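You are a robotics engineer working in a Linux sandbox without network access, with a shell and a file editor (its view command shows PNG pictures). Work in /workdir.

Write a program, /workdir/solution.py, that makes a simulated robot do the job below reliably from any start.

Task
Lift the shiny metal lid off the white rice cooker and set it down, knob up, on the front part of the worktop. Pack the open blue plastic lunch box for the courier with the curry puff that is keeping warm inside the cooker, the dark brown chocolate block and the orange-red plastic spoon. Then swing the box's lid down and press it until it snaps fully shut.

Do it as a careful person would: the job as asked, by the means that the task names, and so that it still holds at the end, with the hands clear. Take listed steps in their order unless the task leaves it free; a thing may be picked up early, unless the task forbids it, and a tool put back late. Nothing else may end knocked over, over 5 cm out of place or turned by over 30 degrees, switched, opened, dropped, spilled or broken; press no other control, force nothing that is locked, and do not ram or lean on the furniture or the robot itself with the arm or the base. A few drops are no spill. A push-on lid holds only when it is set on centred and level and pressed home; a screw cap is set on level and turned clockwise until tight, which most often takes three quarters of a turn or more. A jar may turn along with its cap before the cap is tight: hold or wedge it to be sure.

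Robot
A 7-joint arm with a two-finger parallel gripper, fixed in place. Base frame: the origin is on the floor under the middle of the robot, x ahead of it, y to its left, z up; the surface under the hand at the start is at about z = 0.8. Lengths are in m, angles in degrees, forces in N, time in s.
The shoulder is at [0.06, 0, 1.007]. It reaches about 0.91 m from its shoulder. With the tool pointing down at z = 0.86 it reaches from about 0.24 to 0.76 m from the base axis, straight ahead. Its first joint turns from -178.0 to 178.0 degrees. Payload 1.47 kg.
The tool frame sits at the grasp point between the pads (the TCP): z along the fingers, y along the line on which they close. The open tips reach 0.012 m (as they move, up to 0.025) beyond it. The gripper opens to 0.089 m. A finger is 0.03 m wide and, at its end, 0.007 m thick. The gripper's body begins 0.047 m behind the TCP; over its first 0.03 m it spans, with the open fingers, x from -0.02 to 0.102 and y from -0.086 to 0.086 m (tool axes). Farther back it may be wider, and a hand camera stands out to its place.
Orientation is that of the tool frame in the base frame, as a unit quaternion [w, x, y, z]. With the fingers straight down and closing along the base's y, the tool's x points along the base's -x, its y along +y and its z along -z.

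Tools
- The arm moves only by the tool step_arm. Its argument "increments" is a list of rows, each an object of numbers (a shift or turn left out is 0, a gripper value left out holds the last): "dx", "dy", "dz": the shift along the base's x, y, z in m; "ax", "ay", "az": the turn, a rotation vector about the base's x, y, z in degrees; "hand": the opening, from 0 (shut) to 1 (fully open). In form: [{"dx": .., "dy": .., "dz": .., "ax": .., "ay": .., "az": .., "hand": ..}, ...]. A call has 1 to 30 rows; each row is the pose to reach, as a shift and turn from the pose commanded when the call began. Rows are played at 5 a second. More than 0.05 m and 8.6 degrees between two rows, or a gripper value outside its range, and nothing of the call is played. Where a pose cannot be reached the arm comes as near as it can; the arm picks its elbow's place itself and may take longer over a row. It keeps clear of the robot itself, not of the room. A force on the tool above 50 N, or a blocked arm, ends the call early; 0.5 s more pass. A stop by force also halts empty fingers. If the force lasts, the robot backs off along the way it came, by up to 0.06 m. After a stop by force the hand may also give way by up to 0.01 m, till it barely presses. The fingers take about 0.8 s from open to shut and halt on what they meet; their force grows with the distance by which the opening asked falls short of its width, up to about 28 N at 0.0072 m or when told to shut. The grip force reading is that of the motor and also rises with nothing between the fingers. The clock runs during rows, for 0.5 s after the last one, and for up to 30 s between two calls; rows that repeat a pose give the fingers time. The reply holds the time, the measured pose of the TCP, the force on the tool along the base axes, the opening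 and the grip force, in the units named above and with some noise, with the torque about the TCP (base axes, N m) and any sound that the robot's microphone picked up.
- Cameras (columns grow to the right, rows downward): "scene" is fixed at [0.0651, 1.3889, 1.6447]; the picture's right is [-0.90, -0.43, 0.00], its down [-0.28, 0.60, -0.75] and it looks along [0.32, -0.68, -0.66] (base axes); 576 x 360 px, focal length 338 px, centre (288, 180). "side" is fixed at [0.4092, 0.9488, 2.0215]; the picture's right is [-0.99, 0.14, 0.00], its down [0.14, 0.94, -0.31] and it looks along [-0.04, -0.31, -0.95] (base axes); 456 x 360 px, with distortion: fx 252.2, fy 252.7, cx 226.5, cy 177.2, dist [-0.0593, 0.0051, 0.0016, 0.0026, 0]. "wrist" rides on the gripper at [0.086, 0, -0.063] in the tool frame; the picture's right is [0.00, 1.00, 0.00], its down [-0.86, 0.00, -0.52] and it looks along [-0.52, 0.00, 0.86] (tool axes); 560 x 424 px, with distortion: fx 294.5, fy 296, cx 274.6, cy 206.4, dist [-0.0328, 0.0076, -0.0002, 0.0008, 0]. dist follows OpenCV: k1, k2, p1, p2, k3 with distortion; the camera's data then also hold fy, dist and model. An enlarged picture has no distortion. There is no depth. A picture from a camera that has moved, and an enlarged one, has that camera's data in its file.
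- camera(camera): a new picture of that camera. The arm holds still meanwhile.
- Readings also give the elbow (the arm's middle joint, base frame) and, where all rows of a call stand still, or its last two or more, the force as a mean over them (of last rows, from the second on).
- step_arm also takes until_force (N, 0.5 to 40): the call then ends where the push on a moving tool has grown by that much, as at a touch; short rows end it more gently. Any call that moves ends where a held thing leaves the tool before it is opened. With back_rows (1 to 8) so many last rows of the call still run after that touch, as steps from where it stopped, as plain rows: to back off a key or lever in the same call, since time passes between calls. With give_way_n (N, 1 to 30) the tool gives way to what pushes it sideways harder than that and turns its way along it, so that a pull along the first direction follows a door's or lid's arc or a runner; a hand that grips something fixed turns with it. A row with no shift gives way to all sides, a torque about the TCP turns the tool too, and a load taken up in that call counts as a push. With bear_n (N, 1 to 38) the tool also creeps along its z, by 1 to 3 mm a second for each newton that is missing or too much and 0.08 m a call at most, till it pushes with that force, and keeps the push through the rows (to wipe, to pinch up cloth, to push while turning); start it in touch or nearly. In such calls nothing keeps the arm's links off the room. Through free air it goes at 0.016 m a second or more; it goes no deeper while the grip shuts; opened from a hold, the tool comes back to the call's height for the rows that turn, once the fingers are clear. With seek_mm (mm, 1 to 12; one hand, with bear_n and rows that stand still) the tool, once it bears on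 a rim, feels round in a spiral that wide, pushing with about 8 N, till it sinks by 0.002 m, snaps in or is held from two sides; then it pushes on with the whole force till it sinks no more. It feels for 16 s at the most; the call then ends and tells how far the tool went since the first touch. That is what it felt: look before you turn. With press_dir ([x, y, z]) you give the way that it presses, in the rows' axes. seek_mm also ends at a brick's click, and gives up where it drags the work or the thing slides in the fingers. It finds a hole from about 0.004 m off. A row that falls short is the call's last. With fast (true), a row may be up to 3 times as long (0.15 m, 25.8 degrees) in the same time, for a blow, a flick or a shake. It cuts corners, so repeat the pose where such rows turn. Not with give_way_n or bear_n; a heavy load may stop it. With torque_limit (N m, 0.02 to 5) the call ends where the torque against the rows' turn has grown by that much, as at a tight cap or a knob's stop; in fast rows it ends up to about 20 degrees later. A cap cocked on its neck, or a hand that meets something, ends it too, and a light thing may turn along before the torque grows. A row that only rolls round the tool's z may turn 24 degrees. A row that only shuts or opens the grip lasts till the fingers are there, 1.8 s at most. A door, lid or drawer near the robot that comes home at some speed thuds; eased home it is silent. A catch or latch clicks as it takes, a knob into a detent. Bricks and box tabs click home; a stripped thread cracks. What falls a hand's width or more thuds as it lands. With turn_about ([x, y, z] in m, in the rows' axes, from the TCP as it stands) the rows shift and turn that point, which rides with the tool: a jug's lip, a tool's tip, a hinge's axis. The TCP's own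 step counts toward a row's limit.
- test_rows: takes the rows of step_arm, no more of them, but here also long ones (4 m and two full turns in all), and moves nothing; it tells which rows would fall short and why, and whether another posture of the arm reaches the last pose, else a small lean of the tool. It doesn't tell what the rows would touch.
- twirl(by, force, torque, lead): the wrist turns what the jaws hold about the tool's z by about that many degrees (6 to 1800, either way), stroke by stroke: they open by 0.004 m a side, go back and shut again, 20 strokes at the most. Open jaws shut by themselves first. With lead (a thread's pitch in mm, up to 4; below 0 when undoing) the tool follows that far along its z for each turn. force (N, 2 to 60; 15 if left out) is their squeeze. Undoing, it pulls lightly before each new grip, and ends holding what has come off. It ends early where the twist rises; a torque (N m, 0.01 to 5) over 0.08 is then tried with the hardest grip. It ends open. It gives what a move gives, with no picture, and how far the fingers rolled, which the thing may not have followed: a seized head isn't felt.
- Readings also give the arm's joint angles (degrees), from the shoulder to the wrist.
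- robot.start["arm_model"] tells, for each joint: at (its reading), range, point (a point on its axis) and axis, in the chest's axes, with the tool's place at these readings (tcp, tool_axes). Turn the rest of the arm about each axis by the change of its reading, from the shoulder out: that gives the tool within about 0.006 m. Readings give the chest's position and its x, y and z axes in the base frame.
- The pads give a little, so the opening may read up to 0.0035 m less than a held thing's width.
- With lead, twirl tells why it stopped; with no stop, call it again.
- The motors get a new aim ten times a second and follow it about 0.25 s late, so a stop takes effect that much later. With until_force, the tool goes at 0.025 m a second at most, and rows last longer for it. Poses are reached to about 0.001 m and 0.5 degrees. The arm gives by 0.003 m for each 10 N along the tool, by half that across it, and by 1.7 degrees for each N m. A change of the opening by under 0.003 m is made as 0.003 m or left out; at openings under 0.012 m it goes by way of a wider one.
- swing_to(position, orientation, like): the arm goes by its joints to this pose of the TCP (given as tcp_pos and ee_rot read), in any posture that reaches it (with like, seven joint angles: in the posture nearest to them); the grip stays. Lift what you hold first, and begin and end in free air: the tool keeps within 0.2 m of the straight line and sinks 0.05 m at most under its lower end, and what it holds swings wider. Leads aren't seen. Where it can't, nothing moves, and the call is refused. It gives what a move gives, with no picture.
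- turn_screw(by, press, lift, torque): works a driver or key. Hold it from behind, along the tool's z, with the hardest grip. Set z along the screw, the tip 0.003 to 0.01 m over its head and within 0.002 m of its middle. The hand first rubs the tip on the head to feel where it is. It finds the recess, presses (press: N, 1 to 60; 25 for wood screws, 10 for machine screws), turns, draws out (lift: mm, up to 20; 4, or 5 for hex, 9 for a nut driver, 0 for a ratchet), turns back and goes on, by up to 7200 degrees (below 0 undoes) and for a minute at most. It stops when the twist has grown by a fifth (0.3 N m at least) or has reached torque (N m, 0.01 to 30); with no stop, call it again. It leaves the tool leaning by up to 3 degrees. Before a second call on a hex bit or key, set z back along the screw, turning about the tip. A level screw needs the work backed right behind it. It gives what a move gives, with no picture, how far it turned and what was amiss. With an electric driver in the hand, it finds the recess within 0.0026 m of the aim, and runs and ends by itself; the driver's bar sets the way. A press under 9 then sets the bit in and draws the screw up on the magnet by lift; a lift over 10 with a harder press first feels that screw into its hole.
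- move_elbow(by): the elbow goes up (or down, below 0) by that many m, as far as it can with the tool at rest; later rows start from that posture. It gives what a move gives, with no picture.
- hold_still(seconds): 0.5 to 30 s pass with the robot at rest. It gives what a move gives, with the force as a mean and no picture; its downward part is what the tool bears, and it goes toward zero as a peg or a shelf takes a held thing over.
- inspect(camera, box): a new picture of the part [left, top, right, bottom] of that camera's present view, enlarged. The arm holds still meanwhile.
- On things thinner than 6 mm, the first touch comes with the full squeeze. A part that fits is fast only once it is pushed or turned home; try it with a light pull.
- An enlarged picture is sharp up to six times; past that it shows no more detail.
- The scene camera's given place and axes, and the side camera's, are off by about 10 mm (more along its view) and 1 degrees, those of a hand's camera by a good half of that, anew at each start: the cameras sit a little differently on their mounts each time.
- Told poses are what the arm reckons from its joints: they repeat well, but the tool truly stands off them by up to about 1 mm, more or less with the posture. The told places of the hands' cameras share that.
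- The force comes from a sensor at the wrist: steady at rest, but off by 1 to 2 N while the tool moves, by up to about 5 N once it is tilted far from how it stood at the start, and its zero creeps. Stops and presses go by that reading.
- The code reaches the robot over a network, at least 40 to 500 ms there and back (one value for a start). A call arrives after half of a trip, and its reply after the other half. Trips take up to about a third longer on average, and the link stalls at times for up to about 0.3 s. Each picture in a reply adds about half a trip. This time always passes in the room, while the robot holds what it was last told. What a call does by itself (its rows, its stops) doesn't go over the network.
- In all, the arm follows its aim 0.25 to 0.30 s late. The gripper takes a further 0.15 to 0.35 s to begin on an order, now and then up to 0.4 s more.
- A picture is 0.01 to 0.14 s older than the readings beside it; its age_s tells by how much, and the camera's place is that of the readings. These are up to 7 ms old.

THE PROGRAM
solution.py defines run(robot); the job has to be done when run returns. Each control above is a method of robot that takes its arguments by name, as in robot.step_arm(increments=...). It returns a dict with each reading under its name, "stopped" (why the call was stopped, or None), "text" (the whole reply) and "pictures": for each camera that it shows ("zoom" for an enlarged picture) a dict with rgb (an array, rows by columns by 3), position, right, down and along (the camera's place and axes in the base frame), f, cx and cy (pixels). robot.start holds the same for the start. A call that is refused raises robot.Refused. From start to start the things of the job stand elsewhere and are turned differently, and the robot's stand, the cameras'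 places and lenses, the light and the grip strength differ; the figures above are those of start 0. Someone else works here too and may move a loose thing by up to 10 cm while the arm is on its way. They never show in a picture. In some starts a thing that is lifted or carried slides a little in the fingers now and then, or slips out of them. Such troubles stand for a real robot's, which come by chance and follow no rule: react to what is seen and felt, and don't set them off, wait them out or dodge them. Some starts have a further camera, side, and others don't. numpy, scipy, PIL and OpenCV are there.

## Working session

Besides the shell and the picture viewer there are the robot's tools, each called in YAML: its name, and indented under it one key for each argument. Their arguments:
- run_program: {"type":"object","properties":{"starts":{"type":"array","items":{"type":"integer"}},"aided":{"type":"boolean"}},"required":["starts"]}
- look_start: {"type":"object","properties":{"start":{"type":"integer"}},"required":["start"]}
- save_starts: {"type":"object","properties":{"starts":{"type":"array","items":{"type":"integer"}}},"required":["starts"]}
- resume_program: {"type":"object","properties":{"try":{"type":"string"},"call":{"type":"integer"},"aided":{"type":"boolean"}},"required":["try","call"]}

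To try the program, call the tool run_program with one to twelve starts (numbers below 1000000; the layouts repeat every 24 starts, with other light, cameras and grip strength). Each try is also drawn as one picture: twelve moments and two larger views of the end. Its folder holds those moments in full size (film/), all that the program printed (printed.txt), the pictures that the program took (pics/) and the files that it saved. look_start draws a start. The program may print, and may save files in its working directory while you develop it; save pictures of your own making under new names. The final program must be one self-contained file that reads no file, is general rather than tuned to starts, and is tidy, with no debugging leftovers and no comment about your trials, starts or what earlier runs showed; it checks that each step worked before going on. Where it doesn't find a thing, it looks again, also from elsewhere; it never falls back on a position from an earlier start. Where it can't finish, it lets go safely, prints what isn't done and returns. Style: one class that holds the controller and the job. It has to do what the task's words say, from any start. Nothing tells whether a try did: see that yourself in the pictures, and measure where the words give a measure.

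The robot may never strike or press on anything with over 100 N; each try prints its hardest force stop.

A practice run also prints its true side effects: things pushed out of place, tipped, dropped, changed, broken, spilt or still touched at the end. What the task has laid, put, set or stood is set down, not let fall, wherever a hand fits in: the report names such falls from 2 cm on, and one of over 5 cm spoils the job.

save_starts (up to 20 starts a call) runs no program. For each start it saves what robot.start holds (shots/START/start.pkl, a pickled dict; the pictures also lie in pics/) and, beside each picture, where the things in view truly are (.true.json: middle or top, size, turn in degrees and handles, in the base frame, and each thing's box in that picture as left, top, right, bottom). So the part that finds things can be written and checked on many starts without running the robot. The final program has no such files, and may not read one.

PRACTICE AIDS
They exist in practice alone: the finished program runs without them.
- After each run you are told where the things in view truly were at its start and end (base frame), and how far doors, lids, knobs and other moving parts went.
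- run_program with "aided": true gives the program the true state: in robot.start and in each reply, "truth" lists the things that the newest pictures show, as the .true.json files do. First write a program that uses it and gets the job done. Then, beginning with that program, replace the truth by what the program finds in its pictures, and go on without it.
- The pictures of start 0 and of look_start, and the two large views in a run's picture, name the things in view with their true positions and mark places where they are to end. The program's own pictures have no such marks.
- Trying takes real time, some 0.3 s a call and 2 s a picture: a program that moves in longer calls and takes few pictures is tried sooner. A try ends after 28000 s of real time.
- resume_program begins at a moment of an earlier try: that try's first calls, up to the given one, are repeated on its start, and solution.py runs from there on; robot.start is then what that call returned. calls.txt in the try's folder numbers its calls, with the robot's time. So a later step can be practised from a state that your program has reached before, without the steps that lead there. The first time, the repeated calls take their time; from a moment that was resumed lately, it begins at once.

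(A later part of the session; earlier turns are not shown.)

```bash
cd /workdir && cat src/b_vision*
```

```text
# ------------------------------------------------------------------ vision

def make_view(picture, tool):
    """A picture without distortion and with its colours as logarithms, its camera and the tool's pose."""
    lens = np.array([[picture["f"], 0, picture["cx"]], [0, picture.get("fy", picture["f"]), picture["cy"]], [0, 0, 1]])
    maps = cv2.initUndistortRectifyMap(lens, np.asarray(picture.get("dist", np.zeros(5)), float), None, lens,
                                       picture["rgb"].shape[1::-1], cv2.CV_32FC1)
    rgb = cv2.remap(picture["rgb"].astype(np.float32), *maps, cv2.INTER_LINEAR, borderMode=cv2.BORDER_REPLICATE)
    return SimpleNamespace(rgb=rgb, logs=np.log(cv2.GaussianBlur(rgb, (0, 0), 0.9) + 4), lens=lens, tool=tool,
                           eye=np.array(picture["position"]),
                           axes=np.column_stack([picture[axis] for axis in ("right", "down", "along")]))


def remounted(view, shift, twist=(0, 0, 0)):
    """The view with its camera shifted, and then turned about the TCP, both in tool axes."""
    pos, rot = view.tool
    twist = turn(rot @ twist)
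    return SimpleNamespace(**{**vars(view), "eye": pos + twist @ (view.eye + rot @ shift - pos),
                              "axes": twist @ view.axes})


def project(view, points):
    seen = (points - view.eye) @ view.axes @ view.lens.T
    return seen[..., :2] / np.maximum(seen[..., 2:], 1e-3)


def cast(view, pixel, height):
    """The point at this height that a pixel shows."""
    ray = view.axes @ np.linalg.solve(view.lens, np.r_[pixel, 1])
    return view.eye + ray * (height - view.eye[2]) / min(ray[2], -1e-3)


def sample(view, image, points):
    """What an image in the view's pixels holds at a sheet of points; zero outside the picture."""
    pixels = np.clip(project(view, points), -9, 9999).astype(np.float32)
    return cv2.remap(image.astype(np.float32), pixels[..., 0], pixels[..., 1], cv2.INTER_LINEAR)


def silhouette(view, parts):
    """The pixels that these convex parts cover."""
    mask = np.zeros(view.rgb.shape[:2], np.uint8)
    for part in parts:
        part = part[(part - view.eye) @ view.axes[:, 2] > 0.005]
        if len(part):
            corners = np.rint(np.clip(project(view, part), -8000, 8000) * 8).astype(np.int32)
            cv2.fillConvexPoly(mask, cv2.convexHull(corners), 1, shift=3)
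    return mask > 0


def outside(view, parts, pixels):
    """How far each pixel reaches outside the silhouette of these convex parts; negative inside."""
    distances = []
    for part in parts:
        corners = project(view, part)
        hull = corners[cv2.convexHull(corners.astype(np.float32), returnPoints=False)[:, 0]]
        normals = unit((np.roll(hull, -1, axis=0) - hull)[:, ::-1] * [1, -1]).T
        distances.append((pixels @ normals - (corners @ normals).max(axis=0)).max(axis=1))
    return np.min(distances, axis=0) + 0.5


def grown(mask, *steps):
    """A mask grown by each number of pixels in turn, or shrunk where that is below zero."""
    for step in steps:
        disc = cv2.getStructuringElement(cv2.MORPH_ELLIPSE, (2 * abs(step) + 1,) * 2)
        mask = (cv2.dilate if step > 0 else cv2.erode)(mask.astype(np.uint8), disc) > 0
    return mask


def contours(mask):
    return cv2.findContours(mask.astype(np.uint8), cv2.RETR_EXTERNAL, cv2.CHAIN_APPROX_NONE)[0]


def border(mask, hidden, most=120):
    """Pixels spread along the visible part of a mask's outer border."""
    pixels = np.vstack([np.zeros((0, 1, 2), int), *contours(mask)])[:, 0]
    pixels = pixels[~grown(hidden, 2)[pixels[:, 1], pixels[:, 0]]]
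    return pixels[::len(pixels) // most + 1]


def blobs(mask, least):
    """The connected patches of a mask with at least so many pixels, holes filled, and their middles."""
    for contour in contours(grown(mask, 2, -3, 1)):
        if cv2.contourArea(contour) >= least:
            blob = cv2.drawContours(np.zeros(mask.shape, np.uint8), [contour], 0, 1, cv2.FILLED) > 0
            yield blob, np.argwhere(blob).mean(axis=0)[::-1]


def trimmed(view, blob):
    """A blob with its border moved to where the colour is halfway between its own and its surroundings'."""
    core, near = grown(blob, -1), grown(blob, 3)
    gaps = []
    for region in (core, ~near):
        weight = region.astype(np.float32)
        mean = cv2.blur(view.rgb * weight[..., None], (11, 11)) / (cv2.blur(weight, (11, 11))[..., None] + 1e-6)
        gaps.append(norm(view.rgb - mean))
    return grown(core | (near & (gaps[0] < gaps[1])), 1, -1)


def worktop_tint(views):
    """Red and blue against green for the worktop, the commonest pale yellow in these views."""
    logs = np.vstack([view.logs[::3, ::3].reshape(-1, 3) for view in views])
    tints = logs[:, ::2] - logs[:, 1:2]
    pale = (logs[:, 1] > np.log(110)) & (logs.max(axis=1) < np.log(250)) & (np.abs(tints[:, 0] - 0.04) < 0.2)
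    tints = tints[pale & (np.abs(tints[:, 1] + 0.35) < 0.45)]
    if len(tints) < 500:
        raise RuntimeError("cannot see the worktop")
    return np.median(tints[tints[:, 1] < np.mean(np.percentile(tints[:, 1], [10, 95]))], axis=0)


def colour_masks(view, tint):
    """The pixels that have the colour of each kind of thing, judged against the worktop's."""
    red, blue = np.moveaxis(view.logs[..., ::2] - view.logs[..., 1:2] - tint, -1, 0)
    light = view.logs[..., 1] - np.log(60)
    golden = (red < 0.33) & (light > -0.6) & (blue < 0.33 * light - 0.12)
    pale = (np.abs(red + 0.02) < 0.14) & (np.abs(blue - 0.12) < 0.32) & (light > 0)
    masks = {
        "box": (blue + 0.6 * red > 0.33) & (red < -0.04) & (light > -1) & (light < 1.3),
        "spoon": (red > 0.3) & (red + 0.5 * light > 0.5),
        "chocolate": (red - 0.15 * light > 0.09) & (red + 0.5 * light < 0.5) & (light < 0.4) & ~golden,
        "curry puff": golden & (red - 0.5 * blue > 0.11),
        "yellow": golden & (blue < 0.1 * light - 0.03) & (red > -0.15),
        "worktop": pale & (blue + 0.8 * red < 0.075),
        "floor": pale & (blue + 0.8 * red > 0.1) & (light > 0.5) & (view.logs.min(axis=-1) < np.log(205)),
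        "pale": pale,
        "dull": (np.abs(red) < 0.25) & (np.abs(blue - 0.05) < 0.4)}
    return {kind: mask & ~view.hidden for kind, mask in masks.items()}


def robust_fit(misfit, starts, keep=3):
    """The numbers that make a misfit in pixels smallest, stray pixels aside, from the best of the starts."""
    for loss in ("soft_l1", "cauchy"):
        fits = [least_squares(misfit, start, loss=loss, xtol=1e-4, ftol=1e-3, max_nfev=20) for start in starts]
        starts = [fit.x for fit in sorted(fits, key=lambda fit: fit.cost)[:keep]]
    return starts[0]


def mount_shift(views):
    """How far the hand's camera sits off its told place, in tool axes, going by the open fingers."""
    view, brightest = views[0], np.max([view.logs.mean(axis=-1) for view in views], axis=0)
    y, tip = FULL_OPENING / 2, tip_reach(FULL_OPENING) - 0.0003
    pad = np.vstack([block((-0.0146, 0.0146), (y + 0.0004, y + 0.0077), tip),
                     block((-0.0146, 0.0146), (y + 0.0004, y + 0.0098), tip - 0.04)])
    pads = [placed(pad * [1, side, 1], *view.tool) for side in (1, -1)]
    rows, pixels = np.indices(brightest.shape)[0], []
    for pad in pads:
        expected = silhouette(view, [pad])
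        labels = ndimage.label(grown(brightest < np.percentile(brightest[expected], 25) + 0.8, -2, 2))[0]
        finger = labels == np.bincount(labels[expected & (labels > 0)], minlength=1).argmax()
        pixels.append(border(finger, rows > rows[finger].min() + 95))

    def misfit(shift):
        return outside(remounted(view, shift / 1000), pads, np.vstack(pixels))

    if min(map(len, pixels)) > 40:
        shift = robust_fit(misfit, [np.zeros(3)])
        if np.median(np.abs(misfit(shift))) < 1.5 and norm(shift) < 30:
            return shift / 1000
    raise RuntimeError("cannot make out the fingers")


def mount_twist(matches):
    """The turn of the hand's camera at which several views of the box agree, and the box's pose."""
    def box(x):
        return posed(matches[0].at + vec(x[0], x[1], 0) / 1000, matches[0].yaw + x[2] * DEG, matches[0].tilt)

    def misfit(x):
        return np.concatenate([5 * x[3:]] + [outside(remounted(match.view, np.zeros(3), x[3:] * DEG),
                                                     solids("box", box(x)), match.pixels) for match in matches])

    best = robust_fit(misfit, [np.zeros(6)])
    return best[3:] * DEG, box(best)


def scored(found, view, name, blob, hidden):
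    """A thing's pose with how well it covers a blob, and how much of it is in view."""
    parts = solids(name, found)
    model = silhouette(view, parts) & ~hidden
    found.score = np.sum(model & (blob | view.masks[name])) / max(np.sum(model | (blob & ~hidden)), 1)
    found.shown = np.mean(sample(view, ~hidden, np.vstack(parts)[None]))
    found.view, found.pixels = view, border(blob, hidden)
    return found


def fit_level(view, name, blob, hidden, guesses):
    """Slide and turn a thing from the guesses until its silhouette matches a blob."""
    pixels = border(blob, hidden)
    if len(pixels) < 20:
        return None

    def thing(x):
        return posed(vec(x[0] / 1000, x[1] / 1000, guesses[0].at[2]), x[2] * DEG, guesses[0].tilt)

    best = robust_fit(lambda x: outside(view, solids(name, thing(x)), pixels),
                      [np.r_[guess.at[:2] * 1000, guess.yaw / DEG] for guess in guesses])
    return scored(thing(best), view, name, blob, hidden)


def fit_propped(level, blob, earlier):
    """Fit a spoon that lies on other things, also to earlier matches of it from elsewhere."""
    sight = level.view.eye - level.at

    def spoon(x):
        return posed(level.at + (vec(x[0], x[1], 0) + sight / sight[2] * abs(x[2])) / 1000, *(x[3:] * DEG))

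    def misfit(x):
        parts = solids("spoon", spoon(x))
        return np.concatenate([x[4:] / 12] + [outside(match.view, parts, match.pixels) for match in [level] + earlier])

    best = robust_fit(misfit, [[0, 0, 25, level.yaw / DEG, tilt, roll] for tilt in (-25, 0, 25) for roll in (-25, 25)])
    return scored(spoon(best), level.view, "spoon", blob, level.view.hidden)


def best_of(matches):
    return max(filter(None, matches), key=lambda match: match.score * min(match.shown + 0.3, 1), default=None)


def is_plain(match):
    return match is not None and match.score > 0.68 and match.shown > 0.5


def circle_scores(views, sheet, radius):
    """For each point of a level sheet, how much of a circle around it runs along edges in the views."""
    radius /= sheet[1, 0, 0] - sheet[0, 0, 0]
    steps = np.arange(-int(radius) - 3, int(radius) + 4)
    offsets = steps[:, None] + 1j * steps
    band = np.exp(-(np.abs(offsets) - radius) ** 2)
    edges, shown = 0, 0
    for view in views:
        top, visible = sample(view, view.logs, sheet), grown(sample(view, ~view.hidden, sheet) > 0.99, -2)
        slopes = ((cv2.Sobel(top, -1, 0, 1) + 1j * cv2.Sobel(top, -1, 1, 0)) ** 2).sum(axis=-1)
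        edges, shown = edges + visible * slopes / (np.abs(slopes) + 0.3), shown + visible
    return (fftconvolve(edges, band * np.exp(-2j * np.angle(offsets)), "same").real
            / np.maximum(fftconvolve(shown, band, "same"), 0.6 * len(views) ** 0.5 * band.sum()))


def peak(scores):
    return np.unravel_index(scores.argmax(), scores.shape)


def patch(centre, reach, cell=0.001):
    steps = np.arange(-reach, reach, cell)
    return centre + vec(steps[:, None], steps, 0)


def votes(views, masks, height=TABLE):
    """A map of how many of the views show their mask at this height."""
    return sum(sample(view, mask, flat(GRID) + UP * height) for view, mask in zip(views, masks))


def metal_discs(views, foot):
    """A map of how well the views show a dull disc of the lid's size that stands at this height."""
    dull, shown = (ndimage.uniform_filter(votes(views, masks, foot + LID_RIM), 28)
                   for masks in ([view.masks["dull"] for view in views], [~view.hidden for view in views]))
    return (circle_scores(views, flat(GRID) + UP * (foot + LID_RIM), LID_RADIUS)
            * np.clip(2 * dull / (shown + 0.01) - 0.4, 0, 1))


def fit_lid(view, near):
    """The upright lid near this place, scored by how well its knob and its rim both show."""
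    sheet = patch(near, LID_RADIUS + 0.04)
    knob = circle_scores([view], sheet + UP * (LID_HEIGHT - 0.002), KNOB_RADIUS - 0.0015)
    rim = circle_scores([view], sheet + UP * LID_RIM, LID_RADIUS)
    best = peak((knob + 0.5 * rim) * (norm(sheet - near) < 0.04))
    found = posed(sheet[best])
    found.score, found.shown = min(1.25 * knob[best], 2.2 * rim[best]), 1.0
    return found


def front_edge(views):
    """The direction into the worktop and the offset of the line that best parts it from the floor."""
    top, floor = (votes(views, [view.masks[kind] for view in views])[::2, ::2] for kind in ("worktop", "floor"))
    seen = top + floor > 0.5
    points, sides = GRID[::2, ::2][seen], np.sign(top - floor)[seen]
    options = []
    for inward in heading(np.arange(360) * DEG):
        behind = np.cumsum(np.bincount(((points @ inward + 1.5) / CELL).astype(int), sides))
        options.append((behind.min(), inward, (behind.argmin() + 1) * CELL - 1.5))
    return min(options, key=lambda option: option[0])[1:]
```

```bash
cd /workdir && cat src/c_arm*
```

```text
class LunchPacker:
    """The controller of the arm, what it knows of the room, and the job."""

    def __init__(self, robot):
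        self.robot = robot
        self.things, self.last_places, self.load = {}, {}, None
        self.mount, self.tint = [np.zeros(3), np.zeros(3)], None
        self.inward = self.edge = self.room = self.headroom = None
        self.survey_turns = cycle(np.array([0, 25, -20, 50]) * DEG)
        self.opening = robot.start["grip_width"]
        self.note(robot.start)
        model = robot.start["arm_model"]
        points, axes = np.array(model["point"]), np.array(model["axis"])
        hand = np.array(model["tcp"]) - points[5]
        self.shoulder = points[1] + robot.start["chest position"]
        self.upper_arm, self.forearm = norm(points[3] - points[1]), norm(points[5] - points[3])
        self.upper_arm_bend = np.arccos(unit(points[3] - points[1]) @ axes[2])
        self.forearm_bend = np.arccos(unit(points[5] - points[3]) @ axes[4])
        camera = robot.start["pictures"]["wrist"]
        self.pictures = [make_view(camera, (self.pos, self.rot))]
        self.camera_place = (camera["position"] - self.pos) @ self.rot
        self.camera_axis = camera["along"] @ self.rot
        self.hand_length = hand @ axes[6]
        self.wrist_offset = norm(hand - self.hand_length * axes[6])

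    # ------------------------------------------------------------ moving

    def note(self, reply):
        self.reply = reply
        self.pos = np.array(reply["tcp_pos"])
        self.rot = Rotation.from_quat(np.roll(reply["ee_rot"], -1)).as_matrix()

    def follow(self, poses, pace=0.035, **guards):
        """Move through the poses in even rows. False if the arm was stopped on the way."""
        rows, (pos, rot) = [], (self.pos, self.rot)
        for goal, goal_rot in poses:
            twist = Rotation.from_matrix(goal_rot @ rot.T).as_rotvec()
            count = int(max(norm(goal - pos) / pace, norm(twist) / (7 * DEG))) + 1
            rows += [(pos + (goal - pos) * k / count, turn(twist * k / count) @ rot)
                     for k in range(1, count + 1)]
            pos, rot = goal, goal_rot
        for first in range(0, len(rows), 22):
            increments = []
            for pos, rot in rows[first:first + 22]:
                twist = Rotation.from_matrix(rot @ self.rot.T).as_rotvec(degrees=True)
                values = np.r_[pos - self.pos, twist].tolist()
                increments.append(dict(zip(("dx", "dy", "dz", "ax", "ay", "az"), values)))
            self.note(self.robot.step_arm(increments=increments + increments[-1:], **guards))
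            if self.reply["stopped"]:
                return False
        return True

    def go(self, *poses, pace=0.035):
        """Move through free air."""
        if not self.follow(poses, pace):
            raise RuntimeError(self.reply["stopped"])
        if norm(self.pos - poses[-1][0]) > 0.008:
            raise RuntimeError("the arm fell short of its aim")

    def shift(self, step, pace=0.035):
        self.go((self.pos + step, self.rot), pace=pace)

    def touch(self, goal, rot, force):
        """Creep toward the goal. True if the tool met something on the way."""
        return not self.follow([(goal, rot)], 0.005, until_force=force)

    def grip(self, opening, **options):
        row = {"hand": float(np.clip(opening / FULL_OPENING, 0, 1))}
        self.note(self.robot.step_arm(increments=[row, row], **options))
        self.opening = opening

    def squeeze(self, width, force=6.1, stiffness=1400):
        """Close on soft food of about this width until it is held with about this force."""
        opening = width
        for _ in range(7):
            if abs(opening - self.opening) < SMALLEST_GRIP_STEP:
                self.grip(max(opening, self.opening) + SMALLEST_GRIP_STEP)
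            self.grip(opening)
            self.note(self.robot.hold_still(seconds=0.5))
            lacking = force - self.reply["grasp_force"]
            opening -= max(lacking, -2) / stiffness
            if abs(lacking) < 0.9 or opening < width - 0.014:
                return

    def swing(self, pos, rot):
        """Go to a pose by the joints and arrive with the elbow up."""
        quaternion = np.roll(Rotation.from_matrix(rot).as_quat(), 1)
        self.note(self.robot.swing_to(position=pos.tolist(), orientation=quaternion.tolist(),
                                      like=(self.posture(pos, rot).joints / DEG).tolist()))
        if self.reply["stopped"]:
            raise RuntimeError(self.reply["stopped"])

    def polar(self, pos, rot, wrist_angle):
        """A pose as radius, bearing, yaw and lean, all seen from the shoulder."""
        out = flat(pos - self.shoulder)
        lean, yaw = lean_and_yaw(spin(-azimuth(out)) @ rot)
        return np.array([norm(out), azimuth(out), wrap(yaw + wrist_angle) - wrist_angle, lean[0], lean[1]])

    def travel(self, pos, rot):
        """Go to a pose by the clearest route, and a low one if the hand carries something."""
        start = self.polar(self.pos, self.rot, self.reply["joint angles"][6] * DEG)
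        goal = self.polar(pos, rot, self.posture(pos, rot).joints[6])
        radii = [np.inf] + [radius for radius in (0.5, 0.42, 0.34, 0.28) if radius < max(start[0], goal[0]) - 0.03]
        poses = min((self.plan_route(start, goal, radius, pos[2]) for radius in radii),
                    key=lambda route: route.cost).poses
        legs = np.array_split(np.arange(len(poses)), len(poses) // 16 + 1)
        for leg in legs:
            self.go(*(poses[k] for k in leg))
            if abs(self.reply["joint angles"][2]) > (10 if leg is legs[-1] and not self.load else 28):
                self.swing(*poses[leg[-1]])

    # ---------------------------------------------------------- planning

    def posture(self, pos, rot):
        """With the elbow up: the wrist's place, the forearm's way and the joint angles."""
        axis, forearm = rot[..., 2], unit(flat(pos - self.shoulder))
        for _ in range(6):
            across = unit(forearm - dot(forearm, axis)[..., None] * axis)
            wrist = pos - self.hand_length * axis - self.wrist_offset * across - self.shoulder
            span = norm(wrist)
            slope = np.arcsin(wrist[..., 2] / span)
            rise = slope - corner_angle(span, self.forearm, self.upper_arm) - self.forearm_bend
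            forearm = unit(flat(wrist)) * np.cos(rise)[..., None] + UP * np.sin(rise)[..., None]
        stoop = np.pi / 2 - slope - corner_angle(span, self.upper_arm, self.forearm) - self.upper_arm_bend
        left = unit(np.cross(UP, forearm))
        joints = [azimuth(wrist), stoop, 0 * stoop, np.pi / 2 - rise - stoop,
                  np.arctan2(dot(axis, left), dot(axis, np.cross(left, forearm))), np.arccos(dot(forearm, axis)),
                  np.arctan2(-dot(across, rot[..., 1]), dot(across, rot[..., 0]))]
        return SimpleNamespace(wrist=wrist + self.shoulder, forearm=forearm, joints=np.array(joints))

    def strain(self, pos, rot):
        """A cost for poses near the ends of the arm's reach or of its wrist's ranges."""
        arm = self.posture(pos, rot)
        wrist, (bend, roll) = arm.wrist - self.shoulder, arm.joints[5:] / DEG
        ahead = dot(wrist, unit(flat(pos - self.shoulder)))
        return (shortfall(0.035, self.upper_arm + self.forearm - norm(wrist)) + shortfall(0.125, ahead)
                + excess(22, bend) ** 2 / 20 + excess(np.abs(roll), 152) ** 2 / 2)

    def distances(self, name, points):
        """Signed distances from points to one of the known things."""
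        thing = self.things[name]
        local = into(thing, points)
        if name == "box":
            taper = np.clip((BOX_RIM - local[..., 2:]) / (BOX_RIM - BOX_FLOOR), 0, 1) * 0.011
            outer = prism_distance(local, BOX_HALF - taper, 0, BOX_RIM, 0.02)
            inner = prism_distance(local, BOX_HALF - taper - 0.003, -1, 2, 0.02)
            on_flap = (local - HINGE) @ flap_axes(thing.tilt) + flat(HINGE)
            flap = np.maximum(prism_distance(on_flap, BOX_HALF, 0, FLAP_DEPTH, 0.02),
                              -prism_distance(on_flap, BOX_HALF - 0.009, -1, FLAP_DEPTH - 0.009, 0.02))
            return np.minimum(np.maximum(outer, -inner), flap)
        if name == "cooker":
            body = np.minimum(cylinder_distance(local, COOKER_RADIUS, 0, POT_RIM),
                              cylinder_distance(local, LEVER_REACH, 0, LEVER_TOP))
            return np.maximum(body, np.minimum(POT_RADIUS - norm(flat(local)), local[..., 2] - POT_FLOOR + 0.02))
        if name == "lid":
            return np.minimum(cylinder_distance(local, LID_RADIUS, 0, thing.at[2] + 0.02),
                              cylinder_distance(local, 0.04, 0, thing.at[2] + LID_HEIGHT))
        size = SIZES[name]
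        return prism_distance(local, size[:2] / 2, 0, thing.at[2] + size[2], size[1] / 3)

    def crowding(self, points, margin, ignore=None):
        """A cost for each set of points that comes near known things, clutter or the robot's foot."""
        low, high = points.reshape(-1, 3).min(axis=0), points.reshape(-1, 3).max(axis=0)
        foot = cylinder_distance(points - flat(self.shoulder), 0.08, 0, self.shoulder[2] + 0.06)
        cost = shortfall(0.02, foot.min(axis=-1))
        cost += 0.1 * shortfall(0.02, on_map(self.headroom, points).min(axis=-1))
        for name, thing in self.things.items():
            apart = norm(flat(np.clip(thing.at, low, high) - thing.at))
            if name != ignore and apart < (0.22 if name in ("box", "cooker", "lid") else 0.1):
                cost += shortfall(margin, self.distances(name, points).min(axis=-1))
        return cost

    def pose_cost(self, pos, rot, points, margin, ignore=None):
        """The cost of a tool pose for the joints, for these points on the hand and for the forearm."""
        arm = self.posture(pos, rot)
        side = unit(np.cross(UP, arm.forearm))
        underside = np.stack([arm.wrist - arm.forearm * back + side * out - UP * (0.06 - abs(out) / 3)
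                              for back in (0, 0.06, 0.12, 0.18) for out in (-0.08, 0, 0.08)], axis=-2)
        body = np.concatenate([placed(points, pos, rot), underside], axis=-2)
        return self.crowding(body, margin, ignore) + self.strain(pos, rot)

    def approach_cost(self, pos, rot, away, points, margin, ignore):
        """The cost of coming down to a hover that lies away from the pose, and on to the pose."""
        way = np.stack([pos + away * share for share in (0, 0.2, 0.45, 0.7, 1)] + [pos + away + UP * 0.05])
        return self.pose_cost(way, np.broadcast_to(rot, way.shape + (3,)), points, margin, ignore).max(axis=0)

    def plan_route(self, start, goal, radius, end_height):
        """Poses that draw in to the radius, swing across and reach out, no higher than they must."""
        corners = [start] + [np.r_[min(end[0], radius), end[1:]] for end in (start, goal)] + [goal]
        states = [start]
        for a, b in zip(corners, corners[1:]):
            lengths = np.abs(b - a) * [1, max(a[0], b[0]), 0.23, 0.25, 0.25]
            length = max(norm(lengths[:2]), norm(lengths[2:]) + 0.23 * abs(b[1] - a[1]))
            states += list(np.linspace(a, b, int(np.ceil(length / 0.026 - 0.02)) + 1)[1:])
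        reach, bearing, yaw, lean_x, lean_y = np.array(states + [goal]).T
        rot = spin(bearing) @ turn(vec(lean_x, lean_y, 0)) @ attitude(yaw)
        heights = np.sort(np.r_[self.pos[2], end_height, TABLE + np.geomspace(0.085, 0.42, 22)])
        pos = flat(self.shoulder) + (heading(bearing) * reach[:, None])[:, None] + UP * heights[:, None]
        rots = np.broadcast_to(rot[:, None], pos.shape + (3,))
        points = outline(self.reply["grip_width"], self.load)
        low_parts = placed(points[points[:, 2] > 0], pos, rots)
        lowest = low_parts[..., 2].min(axis=-1)
        cost = (self.pose_cost(pos, rots, points[points[:, 2] <= 0], 0.026) + 0.3
                + self.crowding(low_parts, 0.014 if self.load else 0.03))
        if self.load:
            over_edge = excess(0.03, self.depth(pos + apply(rots, self.load.foot)))
            cost += shortfall(BOX_RIM + 0.012, lowest) + 40 * (lowest - TABLE) + 150 * over_edge
        else:
            cost += 60 * excess(TABLE + 0.1, lowest)
        levels, total = cheapest_profile(cost, heights, *np.searchsorted(heights, [self.pos[2], end_height]))
        poses = [(pos[k, level], rot[k]) for k, level in enumerate(levels)]
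        return SimpleNamespace(poses=poses + [(vec(*pos[-1, 0, :2], end_height), rot[-1])], cost=total)

    def plan_grasp(self, name):
        """The best tool pose at which to close on an item, and the width to expect."""
        thing, style = self.things[name], GRASPS[name]
        options = []
        for yaw, width in grip_lines(name, thing):
            points = hand_points(width + style.spare)

            def pose(skew, pitch, roll, along, yaw=yaw, width=width):
                return grip_pose(name, thing, attitude(yaw + skew, pitch, roll), width, along)

            def cost(skew, pitch, roll, along, pose=pose, points=points):
                pos, rot = pose(skew, pitch, roll, along)
                return (self.approach_cost(pos, rot, -rot[..., 2] * HOVER, points, 0.012, name)
                        + 10 * (skew / style.skew) ** 2 + 6 * (pitch / style.pitch) ** 2
                        + 15 * (roll / style.roll) ** 2 + 1e4 * (along - style.along[1]) ** 2)

            best, value = search(cost, [(-style.skew, style.skew), (-style.pitch, style.pitch),
                                        (-style.roll, style.roll), style.along[::2]])
            options.append(SimpleNamespace(pose=pose(*best), width=width, cost=value + 200 * width))
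        return min(options, key=lambda option: option.cost)

    def plan_knob_grasp(self):
        """The grasp on the lid's knob that leans so as to reach the best spot for the lid."""
        lid, width = self.things["lid"], 2 * KNOB_RADIUS
        swings = np.array([0, -20, 20, -45, 45]) * DEG
        options = []
        for pitch in (20, 34, 6):
            rot = attitude(azimuth(lid.at - self.shoulder) + swings, pitch * DEG)
            pos = grip_pose("lid", lid, rot, width)[0]
            costs = self.approach_cost(pos, rot, -rot[..., 2] * HOVER, hand_points(0.07), 0.012, "lid")
            costs += self.strain(pos + UP * 0.06, rot) + 3 * np.abs(swings) + abs(pitch - 20) / 5
            pose = pos[costs.argmin()], rot[costs.argmin()]
            spot = self.plan_lid_spot(as_load("lid", lid, pose, width))
            options.append(SimpleNamespace(pose=pose, width=width, cost=costs.min() + spot.cost))
        return min(options, key=lambda option: option.cost)

    def plan_packing(self, name):
        """The best tool pose at which to let the held item go in the box, and the item's place."""
        box, load = self.things["box"], self.load
        slots, points = np.array(SLOTS[name]), outline(load.width + RELEASE_SPARE * 0.8, load)

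        def pose(x, y, yaw):
            rot = spin(box.yaw + yaw) @ load.rot
            return out_of(box, vec(x, y, BOX_FLOOR)) - apply(rot, load.foot), rot

        def cost(x, y, yaw):
            pos, rot = pose(x, y, yaw)
            local = into(box, placed(load.points, pos, rot))
            total = shortfall(0.007, -prism_distance(local, BOX_INNER, -1, 2, 0.015).max(axis=-1))
            if name != "spoon":
                total += 0.3 * shortfall(0, SPOON_LANE - local[..., 1].max(axis=-1))
            return (total + self.approach_cost(pos, rot, UP * HOVER, points, 0.005, name)
                    + 150 * norm(np.c_[x, y][:, None] - slots).min(axis=-1))

        found = [search(cost, [(-0.07, 0.07), (-0.04, 0.04), (yaw - np.pi / 2, yaw + np.pi / 2)])
                 for yaw in (0, np.pi)]
        (x, y, yaw), value = min(found, key=lambda option: option[1])
        place = posed(out_of(box, [x, y, BOX_FLOOR]), box.yaw + yaw)
        return SimpleNamespace(pose=pose(x, y, yaw), place=place, cost=value)

    def plan_lid_spot(self, load):
        """The roomiest spot in the front part of the worktop at which the lid can be set down."""
        cooker, along = self.things["cooker"].at, np.cross(UP, self.inward)
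        bare = GRID[(self.room > 0) & (self.depth(GRID) > 0)]
        toward_open_end = along * np.sign(along @ (bare.mean(axis=0) - cooker))
        off_middle, aside = np.abs(self.depth(GRID) - LID_DEPTH), (cooker - GRID) @ toward_open_end
        usable = (self.room > LID_RADIUS - 0.01) & (off_middle < 0.125) & (aside < 0.17)
        if not usable.any():
            raise RuntimeError("no free spot for the lid")
        spots = GRID[usable]
        cost = (shortfall(0.016, self.room - LID_RADIUS) + 20 * off_middle + 450 * excess(off_middle, 0.056)
                + 450 * excess(aside, 0.11) + 30 * excess(-aside, 0.4))[usable]
        gaps = [norm(flat(spots - cooker)) - COOKER_RADIUS]
        for name in self.things.keys() - {"lid", "cooker"}:
            heights = [0.005, 0.04, 0.13, 0.17] if name == "box" else [0.005]
            gaps.append(self.distances(name, spots[:, None] + vec(0, 0, heights)).min(axis=-1))
        for gap in gaps:
            cost += shortfall(0.018, gap - LID_RADIUS) + 120 * excess(0.08, gap - LID_RADIUS)
        swing = np.repeat(np.array([0, -20, 20, -45, 45]) * DEG, len(spots))
        spots, cost = np.tile(spots, (5, 1)), np.tile(cost, 5) + 3 * np.abs(swing)
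        rot = spin(azimuth(spots - self.shoulder) + swing) @ load.rot
        pos = spots - apply(rot, load.foot)
        cost += self.strain(pos, rot) + self.strain(pos + UP * HOVER, rot)
        best = np.argsort(cost)[np.unique(np.geomspace(1, len(cost), 400).astype(int)) - 1]
        cost = cost[best] + self.approach_cost(pos[best], rot[best], UP * HOVER, hand_points(0.06), 0.02, "lid")
        best = best[cost.argmin()]
        return SimpleNamespace(pose=(pos[best], rot[best]), cost=cost.min(), place=posed(spots[best]))

    def plan_swing(self):
        """Tool poses that put the shut fingers behind the box's lid and walk it down."""
        box = self.things["box"]
        angles = np.r_[box.tilt, np.linspace(box.tilt, 12 * DEG, 14)]
        gaps = np.r_[0.034, np.full(14, 0.006)]
        tips = HINGE + apply(flap_axes(angles), vec(0, -0.115, FLAP_DEPTH + gaps))
        points = hand_points(0)

        def poses(x, yaw, pitch, roll):
            rot = attitude(yaw + azimuth(box.at - self.shoulder), pitch, roll)
            return out_of(box, tips + vec(x, 0, 0)[..., None, :]) - tip_reach(0) * rot[..., None, :, 2], rot

        def cost(x, yaw, pitch, roll):
            pos, rot = poses(x, yaw, pitch, roll)
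            total = 8 * (pitch ** 2 + roll ** 2) / 0.2 + 1500 * x ** 2 + 6 * np.sin(
                azimuth(rot[..., 0]) - box.yaw) ** 2
            for k in (0, 4, 8, 14):
                total += self.pose_cost(pos[:, k], rot, points, 0.02, "box")
                on_flap = (into(box, placed(points[points[:, 2] < -0.02], pos[:, k], rot)) - HINGE
                           ) @ flap_axes(angles[k]) + flat(HINGE)
                total += shortfall(0.008, prism_distance(on_flap, BOX_HALF, 0, FLAP_DEPTH).min(axis=-1))
            return total + self.strain(pos[:, 0] + UP * 0.08, rot)

        found = [search(cost, [(-0.06, 0.06), (yaw - np.pi / 2, yaw + np.pi / 2), (-0.45, 0.45), (-0.45, 0.45)])
                 for yaw in (-np.pi / 2, np.pi / 2)]
        best, value = min(found, key=lambda option: option[1])
        pos, rot = poses(*best)
        return SimpleNamespace(way=pos, rot=rot, cost=value)

    def plan_press(self):
        """The tool pose at which the shut fingers rest over the catch of the shut box."""
        tip = out_of(self.things["box"], [0, -0.052, HINGE[2] + FLAP_DEPTH])

        def pose(yaw, pitch, roll):
            rot = attitude(yaw, pitch, roll)
            return flat(tip - tip_reach(0) * rot[..., 2]) + vec(0, 0, tip[2] + lowest_tip(rot, 0)), rot

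        def cost(yaw, pitch, roll):
            return (self.approach_cost(*pose(yaw, pitch, roll), UP * 0.04, hand_points(0), 0.02, "box")
                    + 100 * (pitch ** 2 + roll ** 2) + np.abs(wrap(yaw - azimuth(self.rot[:, 0]))))

        return pose(*search(cost, [(-np.pi, np.pi), (-0.4, 0.4), (-0.4, 0.4)])[0])

    def plan_view(self, target, distance, slant=12 * DEG):
        """A tool pose from which the hand's camera looks down on the target, clear of the fingers."""
        bearing = azimuth(target - self.shoulder)

        def pose(yaw, pitch, roll):
            rot = attitude(bearing + yaw, pitch, roll)
            sight = apply(rot, turn([0, slant, 0]) @ self.camera_axis)
            return target - sight * distance - apply(rot, self.camera_place), rot, sight

        def cost(yaw, pitch, roll):
            pos, rot, sight = pose(yaw, pitch, roll)
            return (self.pose_cost(pos, rot, outline(FULL_OPENING, self.load), 0.035)
                    + 200 * (1 + sight[..., 2]) + np.abs(yaw) + 10 * roll ** 2)

        return pose(*search(cost, [(-2.2, 2.2), (-10 * DEG, 50 * DEG), (-0.4, 0.4)], 15)[0])[:2]
```

```bash
cd /workdir && cat src/d_look*
```

```text
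    # ----------------------------------------------------------- looking

    def take_picture(self):
        return make_view(self.robot.camera(camera="wrist")["pictures"]["wrist"], (self.pos, self.rot))

    def develop(self, view):
        """A view with its camera's true place, the pixels that the hand hides and its colour masks."""
        view = remounted(view, *self.mount)
        view.hidden = silhouette(view, [placed(part, *view.tool) for part in finger_parts(self.reply["grip_width"])])
        view.hidden[[0, -1]] = view.hidden[:, [0, -1]] = True
        view.masks = colour_masks(view, self.tint)
        return view

    def look(self):
        return self.develop(self.take_picture())

    def depth(self, points):
        """How far points lie behind the worktop's front edge."""
        return points @ self.inward - self.edge

    def footing(self, view, pixel, height):
        """The place on the pot's floor, the box's floor or the worktop under a thing seen at this pixel."""
        in_pot, in_box, on_table = (cast(view, pixel, floor + height) - UP * height
                                    for floor in (POT_FLOOR, BOX_FLOOR, TABLE))
        if "cooker" in self.things and norm(flat(in_pot - self.things["cooker"].at)) < POT_RADIUS:
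            return in_pot
        return in_box if np.all(np.abs(into(self.things["box"], in_box)[:2]) < BOX_HALF) else on_table

    def match_item(self, view, name):
        """The best match for an item among the patches of its colour that lie in the open or in the pot."""
        hidden = view.hidden | (grown(view.masks["spoon"], 2) & (name != "spoon"))
        open_ground = view.masks["pale"] | view.masks["box"] | hidden
        yaws = np.arange(0, np.pi if name == "chocolate" else 2 * np.pi, np.pi / 4)
        matches = []
        for kind in (name, "yellow") if name == "curry puff" else (name,):
            for blob, middle in blobs(view.masks[kind] & ~hidden, 40):
                at = self.footing(view, middle, SIZES[name][2] / 2)
                size = blob.sum() / max(silhouette(view, solids(name, posed(at))).sum(), 1)
                if not 0.25 < size < 3 or norm(at - self.shoulder) > REACH or self.depth(at) < -0.02:
                    continue
                if at[2] > BOX_RIM - 0.02 or (kind == name and open_ground[grown(blob, 7) & ~grown(blob, 4)].mean() > 0.45):
                    blob = trimmed(view, blob)
                    level = fit_level(view, name, blob, hidden, [posed(at, yaw) for yaw in yaws])
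                    matches.append(level)
                    if name == "spoon" and level and level.score < 0.88 and level.shown > 0.8:
                        matches.append(self.match_propped(level, blob))
        return best_of(matches)

    def match_propped(self, level, blob):
        """The spoon lying on other things, if that explains the blob clearly better than lying level."""
        before = self.things.get("spoon")
        propped = fit_propped(level, blob, [before]) if hasattr(before, "view") else None
        if not propped or propped.score < 0.82:
            propped = fit_propped(level, blob, [])
        return propped if propped.score > level.score + 0.05 and propped.at[2] > level.at[2] + 0.008 else None

    def match_box(self, view):
        """The best match for the box, with its lid open or down."""
        matches = []
        for blob, middle in blobs(grown(view.masks["box"], 3, -3), 2500):
            at = cast(view, middle, BOX_RIM) - UP * (BOX_RIM - TABLE)
            guesses = [posed(at - heading(yaw + np.pi / 2) * 0.05, yaw, FLAP_OPEN) for yaw in np.arange(12) * np.pi / 6]
            matches.append(fit_level(view, "box", blob, view.hidden, guesses))
            if "box" in self.things:
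                matches.append(fit_level(view, "box", blob, view.hidden, [posed(at, self.things["box"].yaw, FLAP_AJAR)]))
        return best_of(matches)

    def match_lid(self, view):
        """The best match for the upright lid, on the cooker or on the worktop."""
        on_cooker = norm(flat(GRID - self.things["cooker"].at)) < 0.12
        places = [flat(GRID[peak(metal_discs([view], foot) * allowed)]) + UP * foot
                  for foot, allowed in ((LID_SEAT, on_cooker), (TABLE, ~on_cooker))]
        return best_of([fit_lid(view, place) for place in places])

    def spot(self, name, view=None):
        """Look for a thing and note its pose. False if it is not in plain view."""
        view = view or self.look()
        if name == "curry puff":
            sheet = patch(flat(self.things["cooker"].at) + UP * POT_RIM, POT_RADIUS + 0.11, 0.0015)
            rim = circle_scores([view], sheet, POT_RADIUS)
            if rim.max() > 0.8:
                self.things["cooker"] = posed(sheet[peak(rim)])
        match = (self.match_item(view, name) if name in SIZES
                 else self.match_box(view) if name == "box" else self.match_lid(view))
        if not is_plain(match):
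            return False
        if name == "chocolate" and name in self.things:
            match.yaw = self.things[name].yaw + wrap(2 * (match.yaw - self.things[name].yaw)) / 2
        self.things[name] = match
        return True

    def box_is_in_place(self):
        """Whether the box, seen from close by, stands where it was."""
        view, box = self.look(), self.things["box"]
        blue = grown(view.masks["box"], -2, 2)
        wider = [part[:, None] + block(*[(-0.008, 0.008)] * 3) for part in solids("box", box)]
        allowed = silhouette(view, [part.reshape(-1, 3) for part in wider])
        tray = silhouette(view, [out_of(box, rounded_rectangle(BOX_INNER, 0.02, BOX_RIM))]) & ~view.hidden
        strays = sum(np.sum(blob & ~allowed) for blob, _ in blobs(blue, 2500) if np.any(blob & allowed))
        return strays < 1200 and np.sum(tray & blue) >= 0.3 * np.sum(tray)

    def search_places(self, name):
        """Places at which to look for a thing: where it was last, around the box, then all along the worktop."""
        box = self.things["box"]
        last = self.things[name].at if name in self.things else self.last_places.get(name, box.at)
        free = GRID[(self.headroom > 0.05) & (np.abs(self.depth(GRID) - 0.2) < 0.1) & (norm(GRID - self.shoulder) < 0.72)]
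        places = [last]
        for place in [box.at, out_of(box, [0, 0.22, TABLE])] + list(free[np.argsort(norm(free - last))][::7]):
            if norm(flat(np.array(places) - place)).min() > 0.17 and on_map(self.headroom, place) > 0:
                places.append(place)
        return places

    def find(self, name):
        """Look down on a thing; where it does not show, look elsewhere and from higher up."""
        if not self.load and self.opening < FULL_OPENING:
            self.grip(FULL_OPENING)
        places = self.search_places(name)
        near = 0.33 if name in ("box", "curry puff") else 0.26
        for place, distance in [(places[0], near)] + [(place, 0.42) for place in places]:
            self.travel(*self.plan_view(place, distance))
            if self.spot(name):
                return
        raise RuntimeError(f"cannot find the {name}")

    def look_around(self, bearing, height, attitudes):
        """Pictures from one place high over the worktop, with the hand at each yaw and pitch."""
        eye, pictures = flat(self.shoulder) + heading(bearing) * 0.38 + UP * height, []
        for yaw, pitch in attitudes:
            rot = attitude(bearing + yaw * DEG, pitch * DEG)
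            self.swing(eye - rot @ self.camera_place, rot)
            pictures.append(self.take_picture())
        return pictures

    def middle_bearing(self, pictures):
        """The bearing halfway between the box and the bare worktop within reach."""
        self.tint = worktop_tint(pictures)
        views = [self.develop(picture) for picture in pictures]
        ways = GRID - self.shoulder
        total = 1e-3 * unit(self.pos - self.shoulder)
        for kind in ("box", "worktop"):
            cells = (votes(views, [grown(view.masks[kind], -4) for view in views]) > 0.5) & (norm(ways) < 0.7)
            total += unit(flat(ways[cells].sum(axis=0))) * min(cells.sum() / 200, 1)
        return azimuth(total)

    def calibrate(self, pictures):
        """Find how the hand's camera truly sits, and with it the box. Gives the corrected views."""
        self.tint, self.mount = worktop_tint(pictures), [mount_shift(pictures), np.zeros(3)]
        matches = [self.match_box(self.develop(picture)) for picture in pictures]
        best = best_of(matches)
        if not is_plain(best):
            raise RuntimeError("cannot find the box")
        agreeing = [match for match in matches if is_plain(match) and not has_moved(best, match, 0.02, 8 * DEG)]
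        self.mount[1], self.things["box"] = mount_twist(agreeing)
        return [self.develop(picture) for picture in pictures]

    def map_clutter(self, views):
        """Map how far each place is from unknown things: on the worktop, and a hand's width over it."""
        known = [part for name in self.things.keys() - {"lid", "cooker"} for part in solids(name, self.things[name])]
        clear = [view.masks["pale"] | (grown(silhouette(view, known), 7) & ~view.hidden) for view in views]
        from_cooker = flat(GRID - self.things["cooker"].at)
        cooker = norm(from_cooker) < np.where(from_cooker @ self.inward < -0.03, LEVER_REACH + 0.025, COOKER_RADIUS)
        maps = []
        for height in (TABLE, TABLE + 0.06):
            bare = votes(views, clear, height) > 0.3 * votes(views, [~view.hidden for view in views], height)
            maps.append(signed_distance(grown(bare | cooker | (self.depth(GRID) < 0.02), 2, -2)))
        self.room, self.headroom = maps

    def find_cooker(self, views):
        """Take a close look at the likeliest metal discs in the views until one is the cooker's lid."""
        discs = metal_discs(views, LID_SEAT) * (self.depth(GRID) > 0.1) * (norm(GRID - self.shoulder) < REACH)
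        while discs.max() > 0.4:
            at = flat(GRID[peak(discs)]) + UP * LID_SEAT
            self.things["cooker"] = posed(at)
            self.map_clutter(views)
            self.travel(*self.plan_view(at, 0.28))
            if self.spot("lid"):
                self.things["cooker"] = posed(self.things["lid"].at)
                return self.map_clutter(views)
            discs[norm(flat(GRID - at)) < 0.08] = 0
        raise RuntimeError("cannot find the cooker")

    def survey(self):
        """Calibrate the hand's camera, find the things of the job and map the worktop."""
        self.grip(FULL_OPENING)
        self.shift(UP * excess(SURVEY_HEIGHT - 0.05, self.pos[2]))
        self.pictures += self.look_around(azimuth(self.pos - self.shoulder), SURVEY_HEIGHT + 0.04, [(0, 24)])
        bearing = self.middle_bearing(self.pictures) + next(self.survey_turns)
        self.pictures += self.look_around(bearing, SURVEY_HEIGHT, [(0, 24), (75, 55), (0, 55), (-75, 55)])
        views = self.calibrate(self.pictures)
        self.inward, self.edge = front_edge(views)
        for name in ("chocolate", "spoon"):
            match = best_of([self.match_item(view, name) for view in views])
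            if is_plain(match):
                self.things[name] = posed(match.at, match.yaw)
        self.find_cooker(views)
        self.last_places["curry puff"] = flat(self.things["cooker"].at) + UP * POT_FLOOR
```

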